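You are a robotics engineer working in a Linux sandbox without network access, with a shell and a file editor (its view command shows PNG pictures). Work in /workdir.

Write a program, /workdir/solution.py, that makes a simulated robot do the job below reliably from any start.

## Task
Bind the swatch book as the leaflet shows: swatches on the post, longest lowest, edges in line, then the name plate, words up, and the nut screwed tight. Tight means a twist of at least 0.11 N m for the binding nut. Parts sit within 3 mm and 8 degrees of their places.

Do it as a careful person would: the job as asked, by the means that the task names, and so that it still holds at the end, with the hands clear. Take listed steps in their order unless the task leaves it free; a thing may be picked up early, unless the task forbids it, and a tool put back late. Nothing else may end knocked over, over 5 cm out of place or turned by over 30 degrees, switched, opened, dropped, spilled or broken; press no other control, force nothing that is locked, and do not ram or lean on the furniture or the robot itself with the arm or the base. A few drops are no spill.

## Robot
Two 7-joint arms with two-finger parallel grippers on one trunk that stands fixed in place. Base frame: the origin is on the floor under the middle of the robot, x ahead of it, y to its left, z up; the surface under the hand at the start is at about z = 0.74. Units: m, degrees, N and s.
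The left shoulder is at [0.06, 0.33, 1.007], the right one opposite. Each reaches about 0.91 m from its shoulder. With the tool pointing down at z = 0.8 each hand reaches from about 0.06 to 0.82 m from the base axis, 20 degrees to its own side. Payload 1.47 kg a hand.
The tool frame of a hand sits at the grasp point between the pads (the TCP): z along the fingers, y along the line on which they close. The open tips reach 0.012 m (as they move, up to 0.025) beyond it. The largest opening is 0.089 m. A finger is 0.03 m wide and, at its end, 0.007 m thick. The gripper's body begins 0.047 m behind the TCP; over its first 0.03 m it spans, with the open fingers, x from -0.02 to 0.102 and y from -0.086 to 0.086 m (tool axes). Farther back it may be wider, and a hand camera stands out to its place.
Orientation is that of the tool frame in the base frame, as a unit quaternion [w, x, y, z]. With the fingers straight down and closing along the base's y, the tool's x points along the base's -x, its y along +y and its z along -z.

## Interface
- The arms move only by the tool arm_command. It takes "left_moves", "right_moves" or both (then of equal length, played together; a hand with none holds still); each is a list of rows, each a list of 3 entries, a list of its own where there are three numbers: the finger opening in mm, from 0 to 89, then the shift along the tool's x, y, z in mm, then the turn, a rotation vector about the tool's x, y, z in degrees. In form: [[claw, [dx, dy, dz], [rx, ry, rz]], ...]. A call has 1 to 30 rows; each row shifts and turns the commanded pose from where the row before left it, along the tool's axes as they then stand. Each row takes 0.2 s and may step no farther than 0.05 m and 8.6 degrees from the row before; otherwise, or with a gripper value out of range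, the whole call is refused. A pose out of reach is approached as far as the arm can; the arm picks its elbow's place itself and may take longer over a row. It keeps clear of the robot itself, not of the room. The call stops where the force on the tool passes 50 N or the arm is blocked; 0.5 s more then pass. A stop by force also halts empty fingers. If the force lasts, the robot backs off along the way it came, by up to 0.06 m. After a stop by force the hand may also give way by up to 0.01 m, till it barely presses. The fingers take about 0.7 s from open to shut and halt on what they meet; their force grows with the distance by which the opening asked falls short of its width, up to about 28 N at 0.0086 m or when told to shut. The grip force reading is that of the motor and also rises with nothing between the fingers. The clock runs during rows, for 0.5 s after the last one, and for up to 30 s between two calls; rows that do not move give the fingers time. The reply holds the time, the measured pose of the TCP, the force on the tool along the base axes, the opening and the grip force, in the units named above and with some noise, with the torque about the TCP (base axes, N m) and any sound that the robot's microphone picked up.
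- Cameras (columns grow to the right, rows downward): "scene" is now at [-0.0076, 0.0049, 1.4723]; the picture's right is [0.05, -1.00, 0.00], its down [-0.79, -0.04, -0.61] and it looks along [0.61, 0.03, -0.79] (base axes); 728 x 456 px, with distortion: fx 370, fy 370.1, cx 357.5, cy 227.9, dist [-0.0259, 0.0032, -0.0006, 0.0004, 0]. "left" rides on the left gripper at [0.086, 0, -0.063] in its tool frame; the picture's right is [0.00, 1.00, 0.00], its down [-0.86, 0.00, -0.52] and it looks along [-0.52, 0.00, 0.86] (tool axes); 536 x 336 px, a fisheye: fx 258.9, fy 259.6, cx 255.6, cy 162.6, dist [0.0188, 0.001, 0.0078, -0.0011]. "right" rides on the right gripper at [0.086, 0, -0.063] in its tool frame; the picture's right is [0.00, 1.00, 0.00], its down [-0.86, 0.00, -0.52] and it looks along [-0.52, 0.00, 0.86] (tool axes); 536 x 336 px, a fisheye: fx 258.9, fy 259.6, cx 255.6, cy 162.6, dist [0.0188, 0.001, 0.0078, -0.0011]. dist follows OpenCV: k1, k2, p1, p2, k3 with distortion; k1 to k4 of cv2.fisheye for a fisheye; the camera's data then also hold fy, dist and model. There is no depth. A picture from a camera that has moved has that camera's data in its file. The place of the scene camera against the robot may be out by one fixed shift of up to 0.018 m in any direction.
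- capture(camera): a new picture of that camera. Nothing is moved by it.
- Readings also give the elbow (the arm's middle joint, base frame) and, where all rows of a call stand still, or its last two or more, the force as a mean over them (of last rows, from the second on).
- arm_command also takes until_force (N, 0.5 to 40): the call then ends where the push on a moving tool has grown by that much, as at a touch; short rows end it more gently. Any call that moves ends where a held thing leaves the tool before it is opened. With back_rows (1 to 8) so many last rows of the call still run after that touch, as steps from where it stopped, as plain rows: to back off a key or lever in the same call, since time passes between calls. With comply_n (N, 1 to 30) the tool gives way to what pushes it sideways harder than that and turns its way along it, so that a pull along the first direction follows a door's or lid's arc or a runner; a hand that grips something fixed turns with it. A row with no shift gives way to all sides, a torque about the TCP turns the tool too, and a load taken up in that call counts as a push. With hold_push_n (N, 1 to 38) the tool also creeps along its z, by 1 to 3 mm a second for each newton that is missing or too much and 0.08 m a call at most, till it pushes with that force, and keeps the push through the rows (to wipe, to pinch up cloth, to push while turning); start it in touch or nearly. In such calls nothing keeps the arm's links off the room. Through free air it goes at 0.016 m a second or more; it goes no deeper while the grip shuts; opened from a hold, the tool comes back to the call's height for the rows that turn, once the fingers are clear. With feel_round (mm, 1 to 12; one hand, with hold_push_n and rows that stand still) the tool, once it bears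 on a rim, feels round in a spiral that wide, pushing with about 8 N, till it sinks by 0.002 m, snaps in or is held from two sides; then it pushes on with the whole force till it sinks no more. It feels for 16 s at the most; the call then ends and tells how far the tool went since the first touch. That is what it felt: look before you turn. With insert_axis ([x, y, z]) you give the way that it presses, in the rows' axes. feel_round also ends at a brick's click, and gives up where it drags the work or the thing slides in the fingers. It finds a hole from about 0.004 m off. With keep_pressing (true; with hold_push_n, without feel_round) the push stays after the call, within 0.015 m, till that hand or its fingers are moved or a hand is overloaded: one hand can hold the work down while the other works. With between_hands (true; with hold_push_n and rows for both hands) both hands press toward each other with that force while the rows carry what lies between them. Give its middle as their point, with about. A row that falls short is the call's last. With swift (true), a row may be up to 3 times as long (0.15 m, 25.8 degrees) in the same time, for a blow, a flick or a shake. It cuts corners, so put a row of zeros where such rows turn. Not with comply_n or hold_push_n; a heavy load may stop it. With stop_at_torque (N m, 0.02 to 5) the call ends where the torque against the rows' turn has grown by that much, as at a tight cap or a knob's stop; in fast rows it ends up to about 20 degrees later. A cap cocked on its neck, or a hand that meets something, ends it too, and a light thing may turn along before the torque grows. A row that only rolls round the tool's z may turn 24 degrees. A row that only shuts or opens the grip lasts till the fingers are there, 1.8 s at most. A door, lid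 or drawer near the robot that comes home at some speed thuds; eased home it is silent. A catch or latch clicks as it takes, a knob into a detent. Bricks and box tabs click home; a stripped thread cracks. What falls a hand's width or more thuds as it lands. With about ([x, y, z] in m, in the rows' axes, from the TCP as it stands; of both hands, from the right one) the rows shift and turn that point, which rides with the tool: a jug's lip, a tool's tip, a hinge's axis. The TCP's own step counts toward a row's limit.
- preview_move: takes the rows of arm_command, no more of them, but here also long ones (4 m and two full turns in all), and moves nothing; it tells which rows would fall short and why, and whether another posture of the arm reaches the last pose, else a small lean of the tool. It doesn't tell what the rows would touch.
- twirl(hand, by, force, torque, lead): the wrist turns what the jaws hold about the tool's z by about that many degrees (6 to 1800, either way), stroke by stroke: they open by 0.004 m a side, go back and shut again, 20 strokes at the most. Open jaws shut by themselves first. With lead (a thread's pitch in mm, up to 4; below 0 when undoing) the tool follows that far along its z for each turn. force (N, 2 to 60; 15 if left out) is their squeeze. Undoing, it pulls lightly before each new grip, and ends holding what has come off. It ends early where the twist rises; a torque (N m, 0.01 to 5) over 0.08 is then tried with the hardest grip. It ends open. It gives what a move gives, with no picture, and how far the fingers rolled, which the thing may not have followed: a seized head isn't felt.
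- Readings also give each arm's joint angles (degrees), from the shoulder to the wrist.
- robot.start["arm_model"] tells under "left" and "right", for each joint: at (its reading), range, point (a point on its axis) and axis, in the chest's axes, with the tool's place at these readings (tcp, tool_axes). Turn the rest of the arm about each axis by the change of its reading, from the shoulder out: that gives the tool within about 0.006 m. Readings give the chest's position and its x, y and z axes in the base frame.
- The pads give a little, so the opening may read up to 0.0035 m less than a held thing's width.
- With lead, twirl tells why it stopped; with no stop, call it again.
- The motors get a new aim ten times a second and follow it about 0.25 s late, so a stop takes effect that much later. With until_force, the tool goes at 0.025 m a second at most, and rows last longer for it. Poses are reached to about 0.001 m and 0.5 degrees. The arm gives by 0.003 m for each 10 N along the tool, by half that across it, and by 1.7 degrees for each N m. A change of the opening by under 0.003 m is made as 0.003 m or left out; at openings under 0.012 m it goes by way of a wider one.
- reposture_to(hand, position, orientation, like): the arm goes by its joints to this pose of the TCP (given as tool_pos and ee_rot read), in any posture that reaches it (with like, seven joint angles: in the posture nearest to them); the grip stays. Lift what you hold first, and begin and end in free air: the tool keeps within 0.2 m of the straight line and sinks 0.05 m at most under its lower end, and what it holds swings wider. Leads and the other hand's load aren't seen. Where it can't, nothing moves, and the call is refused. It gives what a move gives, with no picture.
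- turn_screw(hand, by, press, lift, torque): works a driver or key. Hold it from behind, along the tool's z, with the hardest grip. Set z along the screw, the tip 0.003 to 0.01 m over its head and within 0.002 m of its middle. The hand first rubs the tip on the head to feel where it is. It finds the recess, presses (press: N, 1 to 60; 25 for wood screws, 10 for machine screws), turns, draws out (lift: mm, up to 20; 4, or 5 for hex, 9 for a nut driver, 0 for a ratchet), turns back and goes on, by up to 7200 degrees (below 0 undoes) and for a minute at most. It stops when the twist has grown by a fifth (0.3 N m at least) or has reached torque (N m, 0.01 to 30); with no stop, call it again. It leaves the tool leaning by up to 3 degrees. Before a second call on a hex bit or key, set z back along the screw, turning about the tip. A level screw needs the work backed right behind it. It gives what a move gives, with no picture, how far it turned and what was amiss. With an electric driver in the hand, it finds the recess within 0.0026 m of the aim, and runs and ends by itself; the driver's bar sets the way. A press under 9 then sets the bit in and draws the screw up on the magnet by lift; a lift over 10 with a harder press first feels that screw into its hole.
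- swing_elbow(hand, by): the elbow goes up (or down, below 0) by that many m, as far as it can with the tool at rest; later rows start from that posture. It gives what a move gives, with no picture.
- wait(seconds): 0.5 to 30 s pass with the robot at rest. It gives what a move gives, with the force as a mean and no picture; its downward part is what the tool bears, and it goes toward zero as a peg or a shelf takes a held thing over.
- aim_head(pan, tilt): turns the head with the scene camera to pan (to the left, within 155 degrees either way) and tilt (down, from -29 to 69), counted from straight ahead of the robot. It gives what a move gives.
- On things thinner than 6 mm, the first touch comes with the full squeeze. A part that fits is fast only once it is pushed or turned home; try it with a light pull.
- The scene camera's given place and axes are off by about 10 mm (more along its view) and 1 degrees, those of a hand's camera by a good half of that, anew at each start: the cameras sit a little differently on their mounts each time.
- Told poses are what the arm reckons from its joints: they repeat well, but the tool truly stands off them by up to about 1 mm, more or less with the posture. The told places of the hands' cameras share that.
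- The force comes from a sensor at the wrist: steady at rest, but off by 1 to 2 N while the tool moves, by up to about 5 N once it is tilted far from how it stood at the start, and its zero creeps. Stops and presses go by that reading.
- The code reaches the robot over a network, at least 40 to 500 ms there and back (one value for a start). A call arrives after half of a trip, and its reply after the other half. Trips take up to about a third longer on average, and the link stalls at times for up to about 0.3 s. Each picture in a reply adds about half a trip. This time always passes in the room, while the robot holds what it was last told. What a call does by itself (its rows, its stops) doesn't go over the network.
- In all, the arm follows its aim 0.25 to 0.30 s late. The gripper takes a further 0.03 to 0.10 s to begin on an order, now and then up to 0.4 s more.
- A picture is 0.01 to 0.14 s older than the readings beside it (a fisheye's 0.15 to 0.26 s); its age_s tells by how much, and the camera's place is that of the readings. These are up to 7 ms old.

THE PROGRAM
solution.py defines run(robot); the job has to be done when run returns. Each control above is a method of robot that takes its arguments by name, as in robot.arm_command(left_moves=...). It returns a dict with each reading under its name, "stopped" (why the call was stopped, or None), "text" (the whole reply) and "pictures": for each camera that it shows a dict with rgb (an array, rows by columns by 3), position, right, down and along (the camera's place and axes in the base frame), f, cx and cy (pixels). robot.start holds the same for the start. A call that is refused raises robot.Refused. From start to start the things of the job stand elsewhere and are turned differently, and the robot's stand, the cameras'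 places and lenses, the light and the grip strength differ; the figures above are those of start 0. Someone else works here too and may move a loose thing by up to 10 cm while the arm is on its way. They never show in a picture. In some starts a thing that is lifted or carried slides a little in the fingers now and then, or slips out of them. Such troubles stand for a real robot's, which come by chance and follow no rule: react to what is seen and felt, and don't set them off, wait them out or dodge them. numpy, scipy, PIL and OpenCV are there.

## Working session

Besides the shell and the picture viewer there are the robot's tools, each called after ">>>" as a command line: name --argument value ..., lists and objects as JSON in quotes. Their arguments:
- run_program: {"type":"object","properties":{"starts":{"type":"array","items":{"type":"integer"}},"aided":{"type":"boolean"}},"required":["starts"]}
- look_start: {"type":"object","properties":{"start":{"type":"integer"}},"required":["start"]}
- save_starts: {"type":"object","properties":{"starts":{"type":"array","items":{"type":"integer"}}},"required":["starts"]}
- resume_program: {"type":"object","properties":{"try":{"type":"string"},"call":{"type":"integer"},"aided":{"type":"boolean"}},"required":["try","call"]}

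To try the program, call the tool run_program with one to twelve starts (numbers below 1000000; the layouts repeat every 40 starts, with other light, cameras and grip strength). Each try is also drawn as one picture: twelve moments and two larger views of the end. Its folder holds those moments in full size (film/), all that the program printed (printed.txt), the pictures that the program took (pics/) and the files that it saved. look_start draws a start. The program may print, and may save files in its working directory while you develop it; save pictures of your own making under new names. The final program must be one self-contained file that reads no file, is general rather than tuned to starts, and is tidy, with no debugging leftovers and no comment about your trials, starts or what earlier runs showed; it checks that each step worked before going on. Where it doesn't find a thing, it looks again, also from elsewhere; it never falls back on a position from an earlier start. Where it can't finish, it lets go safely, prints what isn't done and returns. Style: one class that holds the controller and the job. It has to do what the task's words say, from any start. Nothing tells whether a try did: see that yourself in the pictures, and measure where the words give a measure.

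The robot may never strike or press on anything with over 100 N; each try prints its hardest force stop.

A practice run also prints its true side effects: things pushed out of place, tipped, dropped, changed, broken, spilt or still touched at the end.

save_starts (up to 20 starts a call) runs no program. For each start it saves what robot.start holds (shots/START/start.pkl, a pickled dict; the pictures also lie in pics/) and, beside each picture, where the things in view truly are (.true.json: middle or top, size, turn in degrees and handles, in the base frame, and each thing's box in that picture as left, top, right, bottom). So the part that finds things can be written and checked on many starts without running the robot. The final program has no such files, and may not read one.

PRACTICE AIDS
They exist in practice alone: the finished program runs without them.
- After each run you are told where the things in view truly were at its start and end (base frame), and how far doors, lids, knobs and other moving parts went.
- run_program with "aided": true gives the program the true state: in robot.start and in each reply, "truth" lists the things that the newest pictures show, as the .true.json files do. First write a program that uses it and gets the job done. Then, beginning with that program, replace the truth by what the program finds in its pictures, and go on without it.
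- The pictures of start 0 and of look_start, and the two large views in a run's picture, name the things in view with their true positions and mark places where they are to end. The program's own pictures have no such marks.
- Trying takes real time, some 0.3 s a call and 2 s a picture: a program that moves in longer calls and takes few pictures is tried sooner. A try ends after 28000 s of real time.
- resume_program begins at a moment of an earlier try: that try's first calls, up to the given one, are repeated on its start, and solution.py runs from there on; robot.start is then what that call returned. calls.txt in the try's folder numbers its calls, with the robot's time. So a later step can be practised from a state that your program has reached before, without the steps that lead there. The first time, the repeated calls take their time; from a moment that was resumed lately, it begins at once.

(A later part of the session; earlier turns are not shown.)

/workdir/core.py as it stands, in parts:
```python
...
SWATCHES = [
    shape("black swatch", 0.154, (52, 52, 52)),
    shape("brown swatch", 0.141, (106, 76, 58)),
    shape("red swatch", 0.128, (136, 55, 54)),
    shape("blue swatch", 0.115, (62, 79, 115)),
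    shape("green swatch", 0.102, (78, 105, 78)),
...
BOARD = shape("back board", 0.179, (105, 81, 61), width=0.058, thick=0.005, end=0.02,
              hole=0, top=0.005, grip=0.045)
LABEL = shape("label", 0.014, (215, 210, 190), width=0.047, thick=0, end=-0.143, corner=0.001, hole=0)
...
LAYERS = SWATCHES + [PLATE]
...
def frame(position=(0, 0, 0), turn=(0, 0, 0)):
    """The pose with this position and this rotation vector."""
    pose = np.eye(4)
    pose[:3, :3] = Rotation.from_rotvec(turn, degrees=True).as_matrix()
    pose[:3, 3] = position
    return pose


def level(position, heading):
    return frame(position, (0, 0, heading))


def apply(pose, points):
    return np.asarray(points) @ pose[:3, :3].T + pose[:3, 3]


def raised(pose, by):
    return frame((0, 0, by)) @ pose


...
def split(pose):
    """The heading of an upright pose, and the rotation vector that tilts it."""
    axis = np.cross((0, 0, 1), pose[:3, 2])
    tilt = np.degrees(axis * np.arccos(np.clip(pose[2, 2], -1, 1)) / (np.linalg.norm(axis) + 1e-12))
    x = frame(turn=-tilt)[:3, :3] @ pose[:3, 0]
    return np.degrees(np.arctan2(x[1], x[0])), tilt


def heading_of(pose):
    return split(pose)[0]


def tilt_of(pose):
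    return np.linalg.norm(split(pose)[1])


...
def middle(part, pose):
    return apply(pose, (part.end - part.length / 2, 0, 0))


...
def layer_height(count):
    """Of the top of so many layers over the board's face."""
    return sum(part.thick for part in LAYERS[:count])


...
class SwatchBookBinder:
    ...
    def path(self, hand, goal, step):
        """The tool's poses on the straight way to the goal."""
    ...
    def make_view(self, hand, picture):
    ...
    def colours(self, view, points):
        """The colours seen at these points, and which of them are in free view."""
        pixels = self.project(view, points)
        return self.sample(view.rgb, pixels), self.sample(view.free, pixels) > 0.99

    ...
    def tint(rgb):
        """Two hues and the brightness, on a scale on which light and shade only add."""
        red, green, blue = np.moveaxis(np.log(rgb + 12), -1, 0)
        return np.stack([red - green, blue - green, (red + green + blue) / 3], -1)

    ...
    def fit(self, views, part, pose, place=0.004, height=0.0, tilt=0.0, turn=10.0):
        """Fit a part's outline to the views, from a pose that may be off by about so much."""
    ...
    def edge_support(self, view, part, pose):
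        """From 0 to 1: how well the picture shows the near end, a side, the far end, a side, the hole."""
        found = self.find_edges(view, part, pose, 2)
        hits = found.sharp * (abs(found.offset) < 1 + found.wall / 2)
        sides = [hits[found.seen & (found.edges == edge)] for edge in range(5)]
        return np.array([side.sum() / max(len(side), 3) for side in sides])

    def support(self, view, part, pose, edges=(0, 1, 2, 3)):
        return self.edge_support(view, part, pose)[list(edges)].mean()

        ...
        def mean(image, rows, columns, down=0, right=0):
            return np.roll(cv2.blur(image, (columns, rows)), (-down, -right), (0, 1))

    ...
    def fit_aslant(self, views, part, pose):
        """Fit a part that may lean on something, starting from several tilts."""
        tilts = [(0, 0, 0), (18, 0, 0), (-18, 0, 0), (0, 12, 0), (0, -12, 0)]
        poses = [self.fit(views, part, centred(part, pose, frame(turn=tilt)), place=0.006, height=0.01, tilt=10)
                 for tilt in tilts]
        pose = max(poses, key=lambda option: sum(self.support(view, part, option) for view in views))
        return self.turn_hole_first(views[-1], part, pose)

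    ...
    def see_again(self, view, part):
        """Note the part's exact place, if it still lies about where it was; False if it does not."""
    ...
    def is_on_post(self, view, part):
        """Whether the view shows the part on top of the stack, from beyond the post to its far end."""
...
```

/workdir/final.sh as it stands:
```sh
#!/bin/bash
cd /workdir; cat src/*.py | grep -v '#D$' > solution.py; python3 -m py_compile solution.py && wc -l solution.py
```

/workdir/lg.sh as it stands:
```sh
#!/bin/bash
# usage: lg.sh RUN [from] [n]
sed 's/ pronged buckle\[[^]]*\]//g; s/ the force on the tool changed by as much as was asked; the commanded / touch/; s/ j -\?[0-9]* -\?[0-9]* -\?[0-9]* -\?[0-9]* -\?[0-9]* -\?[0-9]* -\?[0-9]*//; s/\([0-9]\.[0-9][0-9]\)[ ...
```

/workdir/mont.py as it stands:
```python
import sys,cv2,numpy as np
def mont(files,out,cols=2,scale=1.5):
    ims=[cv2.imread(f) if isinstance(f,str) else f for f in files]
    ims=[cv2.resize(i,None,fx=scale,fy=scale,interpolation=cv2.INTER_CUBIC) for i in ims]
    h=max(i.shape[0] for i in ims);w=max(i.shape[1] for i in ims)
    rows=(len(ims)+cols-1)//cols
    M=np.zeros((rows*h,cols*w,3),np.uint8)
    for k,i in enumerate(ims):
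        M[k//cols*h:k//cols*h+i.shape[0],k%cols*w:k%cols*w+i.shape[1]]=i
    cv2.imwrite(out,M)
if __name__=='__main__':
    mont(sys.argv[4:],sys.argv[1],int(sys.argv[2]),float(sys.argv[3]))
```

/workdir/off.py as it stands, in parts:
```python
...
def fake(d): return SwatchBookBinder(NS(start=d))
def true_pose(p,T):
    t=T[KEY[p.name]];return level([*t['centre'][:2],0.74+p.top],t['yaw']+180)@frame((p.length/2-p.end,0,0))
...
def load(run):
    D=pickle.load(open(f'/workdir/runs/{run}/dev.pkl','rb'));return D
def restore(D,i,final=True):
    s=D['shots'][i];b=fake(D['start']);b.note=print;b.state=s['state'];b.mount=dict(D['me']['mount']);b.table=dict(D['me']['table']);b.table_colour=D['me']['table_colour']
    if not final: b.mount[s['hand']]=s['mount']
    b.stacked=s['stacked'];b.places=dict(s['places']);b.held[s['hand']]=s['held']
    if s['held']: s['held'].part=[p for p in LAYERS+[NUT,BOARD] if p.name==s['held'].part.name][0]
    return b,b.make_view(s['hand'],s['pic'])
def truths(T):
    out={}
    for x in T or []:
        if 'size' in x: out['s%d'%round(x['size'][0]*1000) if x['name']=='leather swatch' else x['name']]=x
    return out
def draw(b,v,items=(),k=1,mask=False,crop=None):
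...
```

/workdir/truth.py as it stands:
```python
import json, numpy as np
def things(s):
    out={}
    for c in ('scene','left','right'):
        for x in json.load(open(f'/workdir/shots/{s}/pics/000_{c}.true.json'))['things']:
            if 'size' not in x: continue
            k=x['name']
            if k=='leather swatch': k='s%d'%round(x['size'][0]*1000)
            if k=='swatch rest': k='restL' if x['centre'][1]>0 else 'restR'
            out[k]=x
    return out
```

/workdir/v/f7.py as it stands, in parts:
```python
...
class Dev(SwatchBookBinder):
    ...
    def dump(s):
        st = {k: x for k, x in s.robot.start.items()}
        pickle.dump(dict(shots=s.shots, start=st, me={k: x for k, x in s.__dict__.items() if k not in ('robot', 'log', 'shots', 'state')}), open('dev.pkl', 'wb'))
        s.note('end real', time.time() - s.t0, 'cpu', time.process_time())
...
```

>>> run_program --starts '[225]'

```text
start 225: the program ran to its end; ended at 795 s after 404 calls; force stops 0; side effects: none; picture: runs/048_start225/film.png
truly, at the start (base frame, m): back board middle [0.654, -0.104, 0.762], turned -94.0 degrees; leather swatch middle [0.695, -0.345, 0.758], turned -82.0 degrees; leather swatch middle [0.564, 0.091, 0.758], turned -85.0 degrees; leather swatch middle [0.54, -0.368, 0.758], turned -82.0 degrees; leather swatch middle [0.72, 0.104, 0.758], turned -85.0 degrees; leather swatch middle [0.486, 0.085, 0.758], turned -85.0 degrees; leather swatch middle [0.772, -0.334, 0.758], turned -82.0 degrees; leather swatch middle [0.642, 0.097, 0.758], turned -85.0 degrees; leather swatch middle [0.617, -0.357, 0.758], turned -82.0 degrees; name plate middle [0.542, -0.124, 0.758], turned -80.0 degrees; binding nut middle [0.718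, -0.104, 0.746], turned 91.0 degrees; swatch rest middle [0.656, -0.351, 0.748], turned -82.0 degrees; plate block middle [0.542, -0.124, 0.748], turned -80.0 degrees; swatch rest middle [0.603, 0.094, 0.748], turned -85.0 degrees; brown mailer left inner wall middle [0.64, -0.541, 0.741], turned to 0.0 degrees (shut 90.0, open 0.0); brown mailer left wall top middle [0.64, -0.575, 0.741], turned to 0.0 degrees (shut 90.0, open 0.0)
truly, at the end (base frame, m): back board middle [0.563, -0.049, 0.762], turned -175.0 degrees; leather swatch middle [0.572, -0.049, 0.746], turned -175.0 degrees; leather swatch middle [0.578, -0.048, 0.749], turned -175.0 degrees; leather swatch middle [0.585, -0.047, 0.752], turned -175.0 degrees; leather swatch middle [0.592, -0.047, 0.755], turned -175.0 degrees; leather swatch middle [0.598, -0.046, 0.758], turned -175.0 degrees; leather swatch middle [0.604, -0.046, 0.761], turned -175.0 degrees; leather swatch middle [0.611, -0.045, 0.764], turned -176.0 degrees; leather swatch middle [0.617, -0.045, 0.767], turned -176.0 degrees; name plate middle [0.624, -0.044, 0.771], turned -176.0 degrees; binding nut middle [0.633, -0.043, 0.779], turned 142.0 degrees; pronged buckle middle [0.66, 0.47, 0.762], turned -2.0 degrees; brown mailer left front ear middle [0.556, -0.621, 0.741], turned to -0.0 degrees (shut 90.0, open 0.0); pronged buckle middle [0.66, 0.53, 0.762], turned 2.0 degrees; brown mailer left inner wall middle [0.64, -0.541, 0.741], turned to 0.0 degrees (shut 90.0, open 0.0); brown mailer left wall top middle [0.64, -0.575, 0.741], turned to 0.0 degrees (shut 90.0, open 0.0)
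truly, parts that move: brown mailer left inner wall turns from 90 (shut) to 0 (open) degrees: 0 at the start, 0 to 0 on the way, 0 at the end; brown mailer left wall top turns from 90 (shut) to 0 (open) degrees: 0 at the start, 0 to 0 on the way, 0 at the end; brown mailer left front ear turns from 90 (shut) to 0 (open) degrees: -0 at the start, -0 to -0 on the way, -0 at the end; brown mailer left outer wall turns from 90 (shut) to 0 (open) degrees: -0 at the start, -0 to -0 on the way, -0 at the end
The book is bound; the nut bore a twist of 0.21 N m.
```

```bash
cd /workdir; ./final.sh; cmp solution.py v/final_047.py && echo restored; W=200 ./lg.sh 048_start225 90 70; ls runs/048_start225/pics/*.png | wc -l
```

```text
1534 solution.py
restored
91 reposture right [ 0.45 -0.46  0.94] [15.5, -10.9, -32.7, 131.3, -6.8, 58.2, 77.0]
101 stop left lower  touch F [-0.1, 0.3, 0.5] p [0.5352, -0.0303, 0.7655]
101 table left 0.0004 [-0.1, 0.3, 0.5] [ 0.54 -0.03  0.  ]
118 stop right lower  touch F [0.2, -0.4, 0.9] p [0.5338, -0.0296, 0.7655]
118 table right 0.0004 [0.2, -0.4, 0.9] [ 0.54 -0.03  0.  ]
122 margin -0.0407 0.012 -80 [ 0.63 -0.04  0.  ]
122 grasp back board right at [-45.   0.] 0 bites [5.6 5.6] slant 0 tilt 0 True
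128 look 12 right pick/inspect/look_at
128 seen back board [-0.65  0.72 -0.08] 0.4336 [1.   1.   1.   0.96 0.  ] True
136 at pick [ 0.75 -0.32 -0.54] [-45.   0.] 0 bites [5.8 5.8]
138 gripped back board 0.0581 20.8 [44.55 -0.72 16.16] [-0.4, 0.2, 1.9] height 0.0266
149 stop right lower  touch F [0.2, -0.1, 0.9] p [0.5859, -0.0451, 0.7616]
155 look 13 right bring_book/inspect/look_at
155 seen back board [-0.26 -0.46 -0.34] -0.1554 [1.   0.98 1.   1.   0.  ] True
155 margin 0.0117 0.0117 0 [ 0.63 -0.04  0.  ]
155 grasp black swatch right at [-25.   0.] 0 bites [6. 6.] slant 0 tilt 0 True
161 look 14 right run/add/pick
161 seen black swatch [-0.2  -0.23  0.83] 0.1556 [1.   1.   1.   1.   0.94] True
168 at pick [0.16 0.4  0.62] [-25.   0.] 0 bites [6. 6.]
170 gripped black swatch 0.0497 12.9 [24.45 -0.26 17.42] [0.2, 0.0, 0.1] height 0.06
177 look 15 right run/add/thread
177 held [-0.9  -0.18  0.26] [1.   0.   0.   1.   0.95]
177 SLID? 0.77 0.91 [24.84 -0.18 15.8 ] [ 0.37 -1.64 -0.05]
177 post [ 0.3  -0.45] 104.14 0.8834 [243.67 197.24  98.97]
184 hover [0.26 0.18 5.65]
186 through 4.8513 [-0.04  0.08 -1.95] [0.1, -0.1, 0.1]
189 down 1.1425 [-0.2, -0.3, 0.9]
189 threaded black swatch 0.0497
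194 look 16 right add/inspect/look_at
194 seen back board [ 1.16 -0.34  0.16] -0.081 [0.7  1.   1.   0.93 0.  ] True
194 layer black swatch [0.99 1.02]
194 grasp brown swatch left at [-25.   0.] 0 bites [6. 6.] slant 0 tilt 0 True
203 look 17 left run/add/pick
203 seen brown swatch [0.3  0.74 1.58] 0.0571 [1.   0.99 0.98 0.86 0.65] True
210 at pick [ 0.33 -0.57 -0.2 ] [-25.   0.] 0 bites [6. 6.]
212 gripped brown swatch 0.0497 12.6 [25.37 -0.19 16.84] [-0.3, 0.3, 0.1] height 0.06
219 look 18 left run/add/thread
219 held [-0.93 -0.09 -0.45] [1. 1. 0. 1. 1.]
219 post [-0.75 -1.5 ] 111.10 0.8701 [230.38 196.49 101.86]
225 hover [ 0.13 -0.18  6.21]
228 through 3.8875 [-0.07  0.02 -0.99] [-0.2, 0.1, -0.1]
231 down -0.0129 [-0.4, 0.1, 0.0]
231 threaded brown swatch 0.0497
236 look 19 left add/inspect/look_at
236 seen back board [-0.26 -1.24 -0.07] -0.3024 [1. 1. 1. 1. 0.] True
236 layer brown swatch [0.93 1.  ]
236 grasp red swatch right at [-25.   0.] 0 bites [6. 6.] slant 0 tilt 0 True
245 look 20 right run/add/pick
245 seen red swatch [-0.01  0.39  0.34] 0.1439 [0.94 1.   1.   1.   1.  ] True
252 at pick [-0.25 -0.02 -0.53] [-25.   0.] 0 bites [6. 6.]
253 gripped red swatch 0.0497 12.9 [25.02  0.26 16.73] [-0.3, -0.2, -0.1] height 0.06
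256 stop right rise  the held thing left the tool; the commanded pose is now the measured  F [0.0, -0.2, -0.2] p [0.537, -0.3447, 0.824]
256 PICK MISSED red swatch 0.0435
264 look 21 right pick/locate/look_at
267 look 22 right locate/confirm/look_at
274 look 23 right locate/confirm/look_at
274 confirm red swatch [ 540.49 -360.95  759.9 ] 99.5693 1.7903 [1. 1. 1. 1.] [1. 1. 1. 1.] [np.True_, np.True_] True
274 grasp red swatch right at [-20.   0.] 0 bites [6. 6.] slant 0 tilt 2 True
278 look 24 right run/add/pick
278 seen red swatch [-0.49 -0.35 -0.02] -0.0266 [1.   1.   0.94 1.   1.  ] True
285 at pick [ 0.28 -0.08  0.22] [-20.   0.] 0 bites [6. 6.]
286 gripped red swatch 0.0497 12.9 [20.21 -0.35 17.03] [0.0, 0.3, 0.1] height 0.06
294 look 25 right run/add/thread
294 held [-0.18 -0.16  0.22] [1. 1. 0. 1. 1.]
294 post [0.   1.35] 98.55 0.8741 [238.92 195.02  97.19]
297 hover [ 0.26 -0.26  6.02]
300 through 3.8796 [ 0.16 -0.26 -0.98] [-0.4, -0.1, -0.3]
302 down -0.0652 [0.0, 0.1, -0.2]
302 threaded red swatch 0.0497
308 look 26 right add/inspect/look_at
57
```

```bash
cd /workdir; cat src/*.py > core.py; for n in 091_right 103_right 118_left 132_left 135_right 143_right 176_right 186_right 195_right 204_right 207_right 222_right 236_left 245_left; do echo $n $(cut -c1-120 runs/047_start225/pics/$n.json); done
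cat > t_225.py <<'EOF'
from off import *
import json
from PIL import Image
D=load('048_start225')
def view_of(b,run,name):
    hand=name.split('_')[1]
    pic=json.load(open(f'runs/{run}/pics/{name}.json')); pic['rgb']=np.array(Image.open(f'runs/{run}/pics/{name}.png').convert('RGB'))
    b0=fake(D['start'])
    cam=frame(pic['position']); cam[:3,:3]=Rotation.from_matrix(np.column_stack([pic[a] for a in ('right','down','along')])).as_matrix()
    tool=cam@np.linalg.inv(b0.mount[hand])
    b.state=dict(b.state); b.state[hand+'_tool_pos']=tool[:3,3]; q=Rotation.from_matrix(tool[:3,:3]).as_quat(); b.state[hand+'_ee_rot']=[q[3],*q[:3]]
    return b.make_view(hand,pic)
if __name__=='__main__':
    b,_=restore(D,19)
    print(b.places[BOARD.name][:3,3],heading_of(b.places[BOARD.name]))
    b.stacked=0
    v=view_of(b,'047_start225','103_right'); print(b.see_again(v,BOARD),1000*b.places[BOARD.name][:3,3],heading_of(b.places[BOARD.name]))
    b.stacked=1
    v=view_of(b,'047_start225','132_left'); print(b.see_again(v,BOARD),1000*b.places[BOARD.name][:3,3],heading_of(b.places[BOARD.name]))
    print(b.is_on_post(v,SWATCHES[1]))
    cv2.imwrite('v/d225.png',draw(b,v,[(BOARD,b.places[BOARD.name])],k=2))
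EOF
python3 t_225.py
```

```text
091_right {"position": [0.6281, -0.0314, 0.8878], "right": [0.117, -0.9931, -0.0029], "down": [-0.8493, -0.1015, 0.5179], "along":
103_right {"position": [0.6473, -0.0362, 0.9936], "right": [0.1175, -0.9931, 0.0023], "down": [-0.8514, -0.0995, 0.5151], "along":
118_left {"position": [0.6426, -0.0439, 0.8862], "right": [0.1111, -0.9938, 0.0009], "down": [-0.851, -0.0946, 0.5165], "along":
132_left {"position": [0.6595, -0.0356, 0.9939], "right": [0.1046, -0.9945, -0.0021], "down": [-0.8504, -0.0905, 0.5182], "along"
135_right {"position": [0.5781, -0.1495, 1.0442], "right": [-1.0, 0.0035, -0.0013], "down": [0.0024, 0.8592, 0.5116], "along": [0.
143_right {"position": [0.6934, -0.0307, 0.8891], "right": [0.1098, -0.9938, 0.015], "down": [-0.8508, -0.0862, 0.5184], "along":
176_right {"position": [0.7524, -0.0163, 0.8889], "right": [0.1439, -0.9888, 0.0405], "down": [-0.8526, -0.1031, 0.5123], "along":
186_right {"position": [0.6259, -0.0327, 0.8869], "right": [0.1038, -0.9946, -0.0006], "down": [-0.853, -0.0893, 0.5141], "along":
195_right {"position": [0.6427, -0.0389, 0.9949], "right": [0.0992, -0.9951, 0.0022], "down": [-0.8547, -0.084, 0.5123], "along":
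204_right {"position": [0.7096, -0.0262, 0.9938], "right": [0.147, -0.9892, -0.0043], "down": [-0.846, -0.128, 0.5177], "along": [
207_right {"position": [0.7096, -0.0262, 0.9938], "right": [0.147, -0.9892, -0.0044], "down": [-0.846, -0.1281, 0.5176], "along":
222_right {"position": [0.6472, -0.0366, 0.9945], "right": [0.1481, -0.9889, -0.0026], "down": [-0.8478, -0.1283, 0.5146], "along"
236_left {"position": [0.6402, -0.0454, 0.8868], "right": [0.1539, -0.9881, -0.0025], "down": [-0.8467, -0.1332, 0.5151], "along"
245_left {"position": [0.6536, -0.036, 0.9939], "right": [0.1541, -0.988, -0.0029], "down": [-0.8467, -0.1335, 0.5152], "along":
[ 0.63 -0.04  0.75] 5.952173741953218
seen back board [1.26 1.84 0.13] 0.4750413179931172 [1.   1.   1.   0.93 0.  ] True
True [632.34 -38.54 745.4 ] 6.427215059946347
seen back board [-4.24 -1.66  0.15] -0.3800508476344362 [0.88 0.99 0.92 0.99 0.  ] True
True [628.11 -40.2  745.4 ] 6.047164212311906
layer brown swatch [0.36 0.4 ]
True
```

```bash
cd /workdir; cat > t_225b.py <<'EOF'
from t_225 import *
b,_=restore(D,19)
b.stacked=0
v0=view_of(b,'047_start225','103_right'); b.see_again(v0,BOARD); p0=b.places[BOARD.name]
b.stacked=1
v=view_of(b,'047_start225','132_left'); b.see_again(v,BOARD); p1=b.places[BOARD.name]
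a=draw(b,v0,[(BOARD,p0)],k=4,crop=(190,0,350,210)); c=draw(b,v,[(BOARD,p1)],k=4,crop=(190,0,350,210)); d=draw(b,v,[(BOARD,p0)],k=4,crop=(190,0,350,210))
cv2.imwrite('v/d225.png',np.hstack([a,c,d]))
def shown(option):
    ends = [b.support(v, part, raised(option, layer_height(index + 1)), [2]) for index, part in enumerate(LAYERS[:b.stacked])]
    return b.edge_support(v, BOARD, option), b.edge_support(v, LABEL, option), ends
for x in (-0.004,0,0.004):
  for y in (-0.004,0,0.004):
    f=b.fit([v],BOARD,p0@frame((x,y,0)),place=0.002,turn=1); print(x,y,1000*f[:2,3],*shown(f))
part=SWATCHES[1]
vs=[view_of(b,'047_start225',n) for n in ('138_right','140_right')]
pose=b.fit_aslant(vs,part,raised(p0,layer_height(2))); print(1000*pose[:3,3],heading_of(pose),tilt_of(pose), 1000*(np.linalg.inv(p1)@pose)[:3,3])
EOF
python3 t_225b.py
```

```text
seen back board [1.26 1.84 0.13] 0.4750413179931172 [1.   1.   1.   0.93 0.  ] True
seen back board [-4.24 -1.66  0.15] -0.3800508476344362 [0.88 0.99 0.92 0.99 0.  ] True
-0.004 -0.004 [628.39 -44.1 ] [0.93 0.76 0.73 0.21 0.  ] [0.84 0.67 0.7  0.5  0.  ] [np.float32(0.9411765)]
-0.004 0 [628.07 -40.19] [0.88 0.99 0.87 0.96 0.  ] [0.86 0.99 0.85 0.83 0.  ] [np.float32(1.0)]
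-0.004 0.004 [627.7  -36.66] [0.92 0.05 0.81 0.87 0.  ] [0.84 0.33 0.95 0.72 0.  ] [np.float32(0.9411765)]
0 -0.004 [632.31 -43.44] [1.   0.69 0.77 0.17 0.  ] [1. 0. 1. 0. 0.] [np.float32(0.11764706)]
0 0 [631.97 -39.78] [1.   1.   1.   0.97 0.  ] [1. 1. 1. 1. 0.] [np.float32(0.05882353)]
0 0.004 [631.59 -36.27] [0.9  0.06 0.85 0.87 0.  ] [0.91 0.33 0.95 0.83 0.  ] [np.float32(0.07007333)]
0.004 -0.004 [636.14 -43.21] [0.5  0.71 0.41 0.18 0.  ] [0.15 0.   0.92 0.   0.  ] [np.float32(0.011538411)]
0.004 0 [635.64 -39.39] [0.52 0.99 0.56 0.99 0.  ] [0.05 0.83 0.89 0.83 0.  ] [np.float32(0.01918323)]
0.004 0.004 [635.28 -35.86] [0.5  0.06 0.5  0.88 0.  ] [0.11 0.33 0.85 0.83 0.  ] [np.float32(0.0)]
[632.   -39.15 752.09] 5.869648581134964 2.0038170346155404 [3.98 0.63 6.69]
```

View /workdir/v/d225.png

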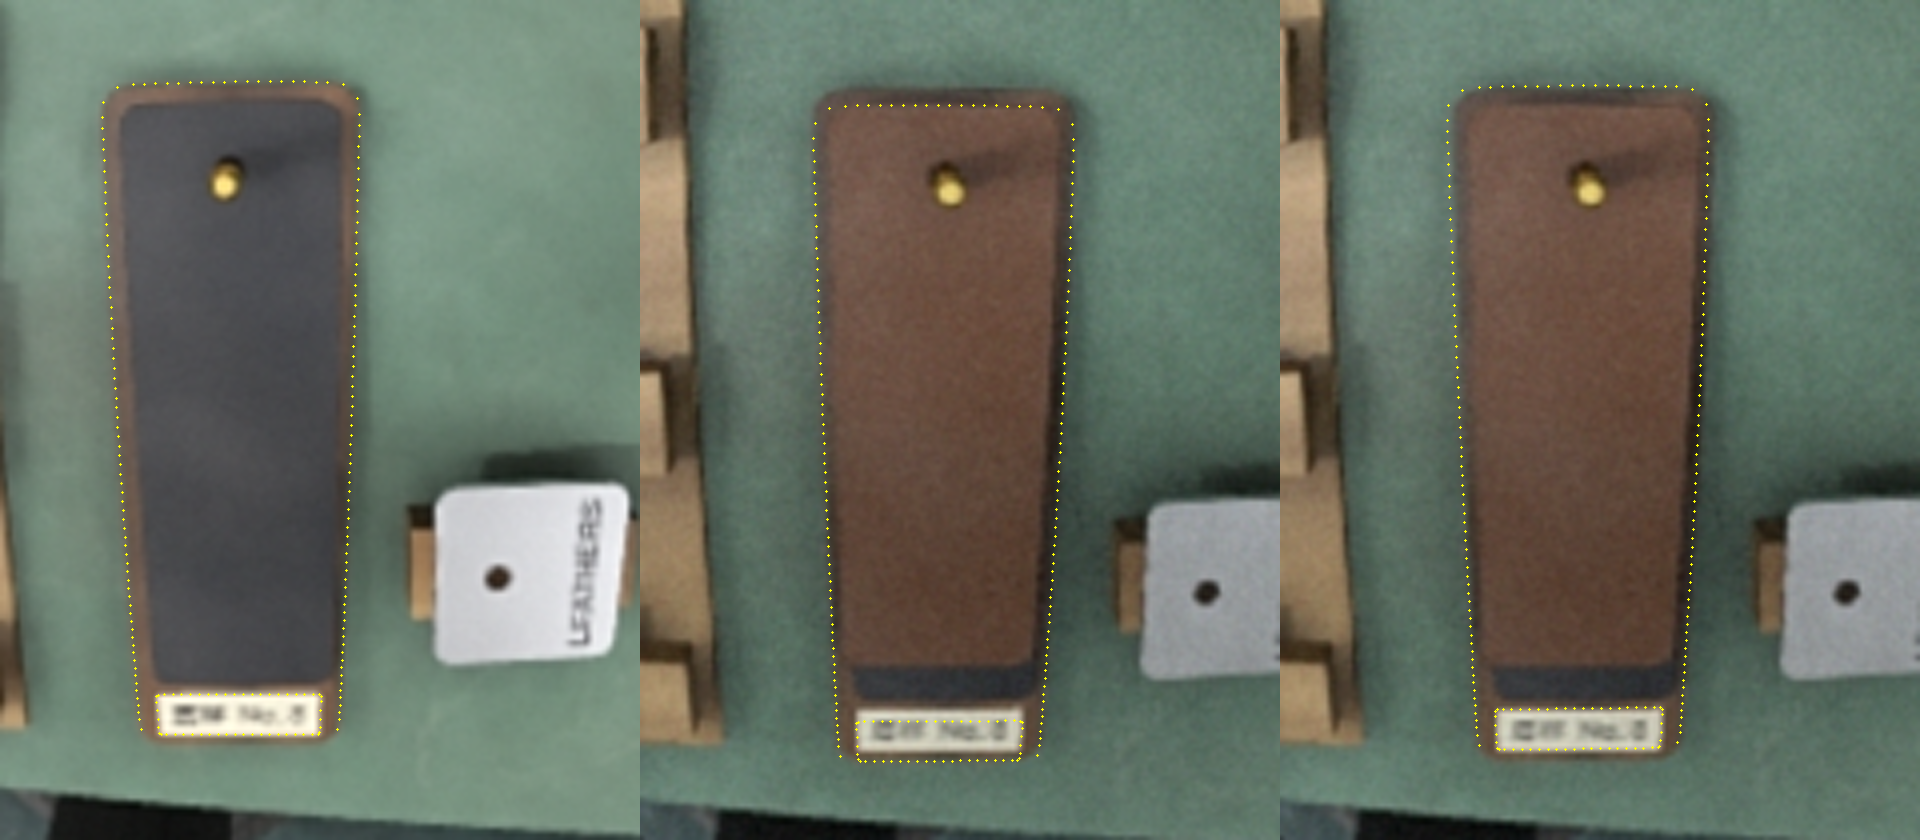

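```bash
cd /workdir; cat t_book.py; ls runs/*/dev.pkl | sed 's/_start.*//' | sort | uniq -c | tail -25; nproc; sed -n 119,128p solution.py
```

```text
from off import *
runs=[f.split('/')[1] for f in sorted(glob.glob('runs/0[23]*/dev.pkl')) if f.split('/')[1][:3] in ('028','032','033','034','035')] if len(sys.argv)<2 else sys.argv[1:]
for run in runs:
    D=load(run);out=[]
    for i,s in enumerate(D['shots']):
        if 'inspect' not in s['tag']: continue
        b,v=restore(D,i);b.note=lambda *a:0
        T=truths(s['truth'])
        if 'back board' not in T: continue
        t=true_pose(BOARD,T)
        b.places[BOARD.name]=t@level(np.r_[np.random.default_rng(i).normal(0,.002,2),0],0)
        ok=b.see_again(v,BOARD)
        e=np.linalg.inv(t)@b.places[BOARD.name]
        m=1000*(middle(BOARD,e)-middle(BOARD,np.eye(4)))
        out.append('%s%+.0f,%+.0f'%('' if ok else '!',m[0],m[1]))
    print(run,' '.join(out))
      1 runs/016
      1 runs/017
      1 runs/018
      1 runs/019
      1 runs/020
      1 runs/021
      3 runs/022
      1 runs/023
      4 runs/024
      1 runs/025
      8 runs/026
      1 runs/027
      3 runs/028
      4 runs/029
      4 runs/030
      3 runs/031
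     10 runs/032
     12 runs/033
     12 runs/037
      1 runs/039
      1 runs/040
      6 runs/041
      6 runs/042
      1 runs/046
      1 runs/048
2
def middle(part, pose):
    return apply(pose, (part.end - part.length / 2, 0, 0))


def footprint(part, margin=0.0):
    """Points all over a part's top face, in its own frame."""
    xs = np.linspace(part.end - part.length - margin, part.end + margin, 2 + int(part.length / 0.015))
    return np.array([(x, y, 0) for x in xs for y in np.linspace(-1, 1, 5) * (part.width / 2 + margin)])
```

```bash
cd /workdir; cat > t_book2.py <<'EOF'
from t_225 import *
import os,pickle
def options(b,v,pose):
    out=[]
    for x in (-0.004,0,0.004):
        for y in (-0.004,0,0.004):
            o=b.fit([v],BOARD,pose@frame((x,y,0)),place=0.002,turn=1)
            ends=[b.support(v,part,raised(o,layer_height(k+1)),[2]) for k,part in enumerate(LAYERS[:b.stacked])]
            base=b.support(v,BOARD,o)+np.mean([b.support(v,LABEL,o)]*3+ends)
            pts=[(xx,yy,0) for xx in np.linspace(LABEL.end-LABEL.length+0.001,LABEL.end-0.001,7) for yy in np.linspace(-0.0225,0.0225,16)]
            rgb,free=b.colours(v,apply(o,pts))
            out.append((o,base,b.tint(rgb)[...,2].mean(),free.mean()))
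    return out
R=[]
part=int(sys.argv[1])
runs=[r for r in sorted(os.listdir('runs')) if r[:3] in('032','033','037','041','042','046','048') and os.path.exists(f'runs/{r}/dev.pkl')]
for run in runs[part::2]:
    E=load(run)
    for i,s in enumerate(E['shots']):
        if 'inspect' not in s['tag']: continue
        b,v=restore(E,i);b.note=lambda *a:0
        T=truths(s['truth'])
        if 'back board' not in T: continue
        t=true_pose(BOARD,T); t[2,3]=b.table[v.hand]+BOARD.thick
        start=t@level(np.r_[np.random.default_rng(i).normal(0,.001,2),0],0)
        R.append((run,i,b.stacked,[(1000*(middle(BOARD,np.linalg.inv(t)@o)-middle(BOARD,np.eye(4)))[:2],base,br,fr) for o,base,br,fr in options(b,v,start)]))
if part==0:
    b,_=restore(D,19); b.note=lambda *a:0;b.stacked=0
    v0=view_of(b,'047_start225','103_right'); b.see_again(v0,BOARD); t=b.places[BOARD.name]; b.stacked=1
    v=view_of(b,'047_start225','132_left')
    R.append(('047_225',132,1,[(1000*(middle(BOARD,np.linalg.inv(t)@o)-middle(BOARD,np.eye(4)))[:2],base,br,fr) for o,base,br,fr in options(b,v,t)]))
pickle.dump(R,open(f'/tmp/book{part}.pkl','wb')); print(len(R))
EOF
(OMP_NUM_THREADS=1 python3 t_book2.py 0 & OMP_NUM_THREADS=1 python3 t_book2.py 1; wait)
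python3 - <<'EOF'
import pickle,numpy as np
np.set_printoptions(precision=2,suppress=True,linewidth=200)
R=pickle.load(open('/tmp/book0.pkl','rb'))+pickle.load(open('/tmp/book1.pkl','rb'))
for w in (0,0.5,1,2,4):
    errs=[];marg=[]
    for run,i,n,O in R:
        sc=np.array([o[1]+w*o[2] for o in O]); e=np.array([np.linalg.norm(o[0]) for o in O]); k=sc.argmax(); errs.append(e[k])
        good=np.array([np.linalg.norm(o[0]-O[e.argmin()][0])<1.5 for o in O])
        marg.append(sc[good].max()-(sc[~good].max() if (~good).any() else -9))
    errs=np.array(errs);marg=np.array(marg)
    print(w,len(errs),'>2.5mm',(errs>2.5).sum(),'worst',np.sort(errs)[-6:],'margins',np.sort(marg)[:10])
    print('   ',[(R[j][0],R[j][1],R[j][2]) for j in np.argsort(marg)[:4]])
EOF
```

```text
279
291
0 570 >2.5mm 7 worst [2.62 2.63 2.98 3.14 3.47 4.49] margins [-1.32 -0.74 -0.65 -0.56 -0.51 -0.51 -0.39 -0.34 -0.34 -0.33]
    [('041_start38', 13, 0), ('042_start38', 12, 0), ('041_start34', 13, 0), ('041_start38', 12, 0)]
0.5 570 >2.5mm 5 worst [2.33 2.61 2.62 2.63 3.14 3.47] margins [-1.41 -0.78 -0.71 -0.61 -0.6  -0.59 -0.42 -0.4  -0.38 -0.37]
    [('041_start38', 13, 0), ('042_start38', 12, 0), ('041_start34', 13, 0), ('033_start64', 26, 4)]
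1 570 >2.5mm 5 worst [2.33 2.61 2.62 2.63 3.14 3.47] margins [-1.5  -0.81 -0.78 -0.71 -0.67 -0.64 -0.5  -0.45 -0.41 -0.4 ]
    [('041_start38', 13, 0), ('042_start38', 12, 0), ('041_start34', 13, 0), ('033_start64', 26, 4)]
2 570 >2.5mm 5 worst [2.33 2.61 2.62 2.63 3.14 3.47] margins [-1.68 -0.91 -0.9  -0.88 -0.83 -0.72 -0.69 -0.51 -0.49 -0.49]
    [('041_start38', 13, 0), ('041_start34', 13, 0), ('033_start64', 26, 4), ('042_start38', 12, 0)]
4 570 >2.5mm 5 worst [2.33 2.61 2.62 2.63 3.14 3.47] margins [-2.05 -1.29 -1.17 -1.14 -1.08 -1.02 -0.87 -0.81 -0.7  -0.62]
    [('041_start38', 13, 0), ('033_start64', 26, 4), ('041_start34', 13, 0), ('033_start64', 20, 2)]
```

```bash
cd /workdir; python3 - <<'EOF'
import pickle,numpy as np
np.set_printoptions(precision=2,suppress=True,linewidth=200)
R=pickle.load(open('/tmp/book0.pkl','rb'))+pickle.load(open('/tmp/book1.pkl','rb'))
def pick(O,w): return int(np.argmax([o[1]+w*o[2] for o in O]))
print('free',min(o[3] for r in R for o in r[3]))
for w in (0,1,2,4):
    marg=[];ch=[]
    for run,i,n,O in R:
        sc=np.array([o[1]+w*o[2] for o in O]); ref=O[pick(O,2)][0]
        good=np.array([np.linalg.norm(o[0]-ref)<1.8 for o in O])
        marg.append(sc[good].max()-(sc[~good].max() if (~good).any() else -9))
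        if not good[sc.argmax()]: ch.append((run,i,n,O[sc.argmax()][0],ref))
    print(w,np.sort(marg)[:14],ch)
EOF
grep -n "def fit_book" -A10 src/30_eye.py; grep -n "def lies_on_stack" -A7 src/50_job.py; grep -n "def shove" -A30 src/50_job.py
```

```text
free 1.0
0 [-0.08 -0.    0.01  0.01  0.02  0.06  0.06  0.07  0.08  0.08  0.1   0.1   0.1   0.1 ] [('047_225', 132, 1, array([-4.43, -0.72]), array([-0.51, -0.74])), ('033_start67', 19, 1, array([-2.95, -0.44]), array([ 1.07, -0.44]))]
1 [0.01 0.08 0.09 0.13 0.14 0.18 0.18 0.2  0.2  0.2  0.2  0.22 0.23 0.23] []
2 [0.01 0.08 0.2  0.2  0.22 0.23 0.24 0.26 0.26 0.27 0.27 0.27 0.28 0.3 ] []
4 [0.01 0.08 0.2  0.21 0.23 0.26 0.27 0.28 0.29 0.36 0.38 0.39 0.4  0.43] []
221:    def fit_book(self, view, pose):
222-        """Fit the board from several starts: its edges are easily taken for the layers' beside them."""
223-        def shown(option):
224-            ends = [self.support(view, part, raised(option, layer_height(index + 1)), [2])
225-                    for index, part in enumerate(LAYERS[:self.stacked])]
226-            return self.support(view, BOARD, option) + np.mean([self.support(view, LABEL, option)] * 3 + ends)
227-
228-        return max((self.fit([view], BOARD, pose @ frame((x, y, 0)), place=0.002, turn=1)
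229-                    for x in (-0.004, 0, 0.004) for y in (-0.004, 0, 0.004)), key=shown)
230-
231-    @staticmethod
366:    def lies_on_stack(self, part):
367-        """Whether the place where the part was last seen is its seat on the post."""
368-        pose = np.linalg.inv(self.places[BOARD.name]) @ self.places[part.name]
369-        gap = pose[2, 3] - part.thick - layer_height(self.stacked)
370-        seated = gap < 0.009 if part is NUT else gap < 0.002 and abs(heading_of(pose)) < 15
371-        return seated and np.linalg.norm(pose[:2, 3]) < 0.003
372-
373-    def add(self, part):
142:    def shove(self, part, grasp):
143-        """Push a part to where it offers a clearly better grasp than this; False if there is no such place."""
144-        pose, ground = self.places[part.name], self.ground(without=part)
145-        best, best_merit = None, self.grasp_merit(part, grasp, None, ground) + 0.008
146-        for start, length in list(self.pushes(part)):
147-            self.places[part.name] = frame(start[:3, 0] * length) @ pose
148-            with suppress(RuntimeError):
149-                merit = self.grasp_merit(part, self.choose_grasp(part, None, HANDS), None, ground) - 0.03 * length
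150-                if merit > best_merit:
151-                    best, best_merit = (start, length), merit
152-        self.places[part.name] = pose
153-        self.note("SHOVE", part.name, best and (round(wrap(heading_of(best[0]) - heading_of(pose))), best[1], 1000 * best[0][:3, 3]), best_merit - self.grasp_merit(part, grasp, None, ground))  #D
154-        if best is None:
155-            return False
156-        start, length = best
157-        hand, way = nearest_hand(start), start[:3, 0] * (length + 0.005)
158-        turn = min((90, -90), key=lambda turn: abs(wrap(heading_of(start) + turn - self.bearing(hand, start))))
159-        tool = self.within_reach(hand, start @ level((0, 0, tip_reach(0)), turn) @ FACE_DOWN, start[:3, 3])
160-        tool = raised(tool, start[2, 3] - finger_tips(tool, 0)[..., 2].min())
161-        self.set_claw(hand, 0)
162-        self.hover(hand, tool)
163-        if not self.lower(hand, self.tool(hand)[2, 3] - tool[2, 3]):
164-            self.shift(hand, (0, 0, 0.001))
165-        self.shift(hand, way, step=0.004, until_force=5)
166-        self.shift(hand, -0.003 * start[:3, 0])
167-        self.rise(hand)
168-        self.set_claw(hand, WIDE_OPEN)
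169-        self.misses = []
170-        return True
171-
172-    def release(self, hand):
```

```bash
cd /workdir; python3 - <<'EOF'
p='src/30_eye.py'; s=open(p).read()
old='''        """Fit the board from several starts: its edges are easily taken for the layers' beside them."""
        def shown(option):
            ends = [self.support(view, part, raised(option, layer_height(index + 1)), [2])
                    for index, part in enumerate(LAYERS[:self.stacked])]
            return self.support(view, BOARD, option) + np.mean([self.support(view, LABEL, option)] * 3 + ends)
'''
new='''        """Fit the board from several guesses: its edges are easily taken for the layers' beside them."""
        label = [(LABEL.end - x, y, 0) for x in np.linspace(0.001, LABEL.length - 0.001, 7)
                 for y in np.linspace(-1, 1, 16) * (LABEL.width / 2 - 0.001)]

        def shown(option):
            ends = [self.support(view, part, raised(option, layer_height(index + 1)), [2])
                    for index, part in enumerate(LAYERS[:self.stacked])]
            edges = self.support(view, BOARD, option) + np.mean([self.support(view, LABEL, option)] * 3 + ends)
            brightness = self.tint(self.colours(view, apply(option, label))[0])[:, 2].mean()
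            return edges + 2 * brightness
'''
assert old in s; open(p,'w').write(s.replace(old,new))
p='src/50_job.py'; s=open(p).read()
old='''        return seated and np.linalg.norm(pose[:2, 3]) < 0.003
'''
new='''        return seated and np.linalg.norm(pose[:2, 3]) < 0.008      # no nearer can it lie beside the post
'''
new='''        return seated and np.linalg.norm(pose[:2, 3]) < 0.008      # too near to lie beside the post
'''
assert old in s; open(p,'w').write(s.replace(old,new))
EOF
cat src/*.py > core.py; python3 t_225.py; ./final.sh; diff solution.py v/final_047.py
```

```text
[ 0.63 -0.04  0.75] 5.952173741953218
seen back board [1.26 1.84 0.13] 0.4750413179931172 [1.   1.   1.   0.93 0.  ] True
True [632.34 -38.54 745.4 ] 6.427215059946347
seen back board [-0.31 -1.25  0.15] -0.3831270206432862 [1.   1.   1.   0.97 0.  ] True
True [632.03 -39.78 745.4 ] 6.04408803930307
layer brown swatch [0.91 0.98]
True
1539 solution.py
612,615c612
<         """Fit the board from several guesses: its edges are easily taken for the layers' beside them."""
<         label = [(LABEL.end - x, y, 0) for x in np.linspace(0.001, LABEL.length - 0.001, 7)
<                  for y in np.linspace(-1, 1, 16) * (LABEL.width / 2 - 0.001)]
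< 
---
>         """Fit the board from several starts: its edges are easily taken for the layers' beside them."""
619,621c616
<             edges = self.support(view, BOARD, option) + np.mean([self.support(view, LABEL, option)] * 3 + ends)
<             brightness = self.tint(self.colours(view, apply(option, label))[0])[:, 2].mean()
<             return edges + 2 * brightness
---
>             return self.support(view, BOARD, option) + np.mean([self.support(view, LABEL, option)] * 3 + ends)
1370c1365
<         return seated and np.linalg.norm(pose[:2, 3]) < 0.008      # too near to lie beside the post
---
>         return seated and np.linalg.norm(pose[:2, 3]) < 0.003
```

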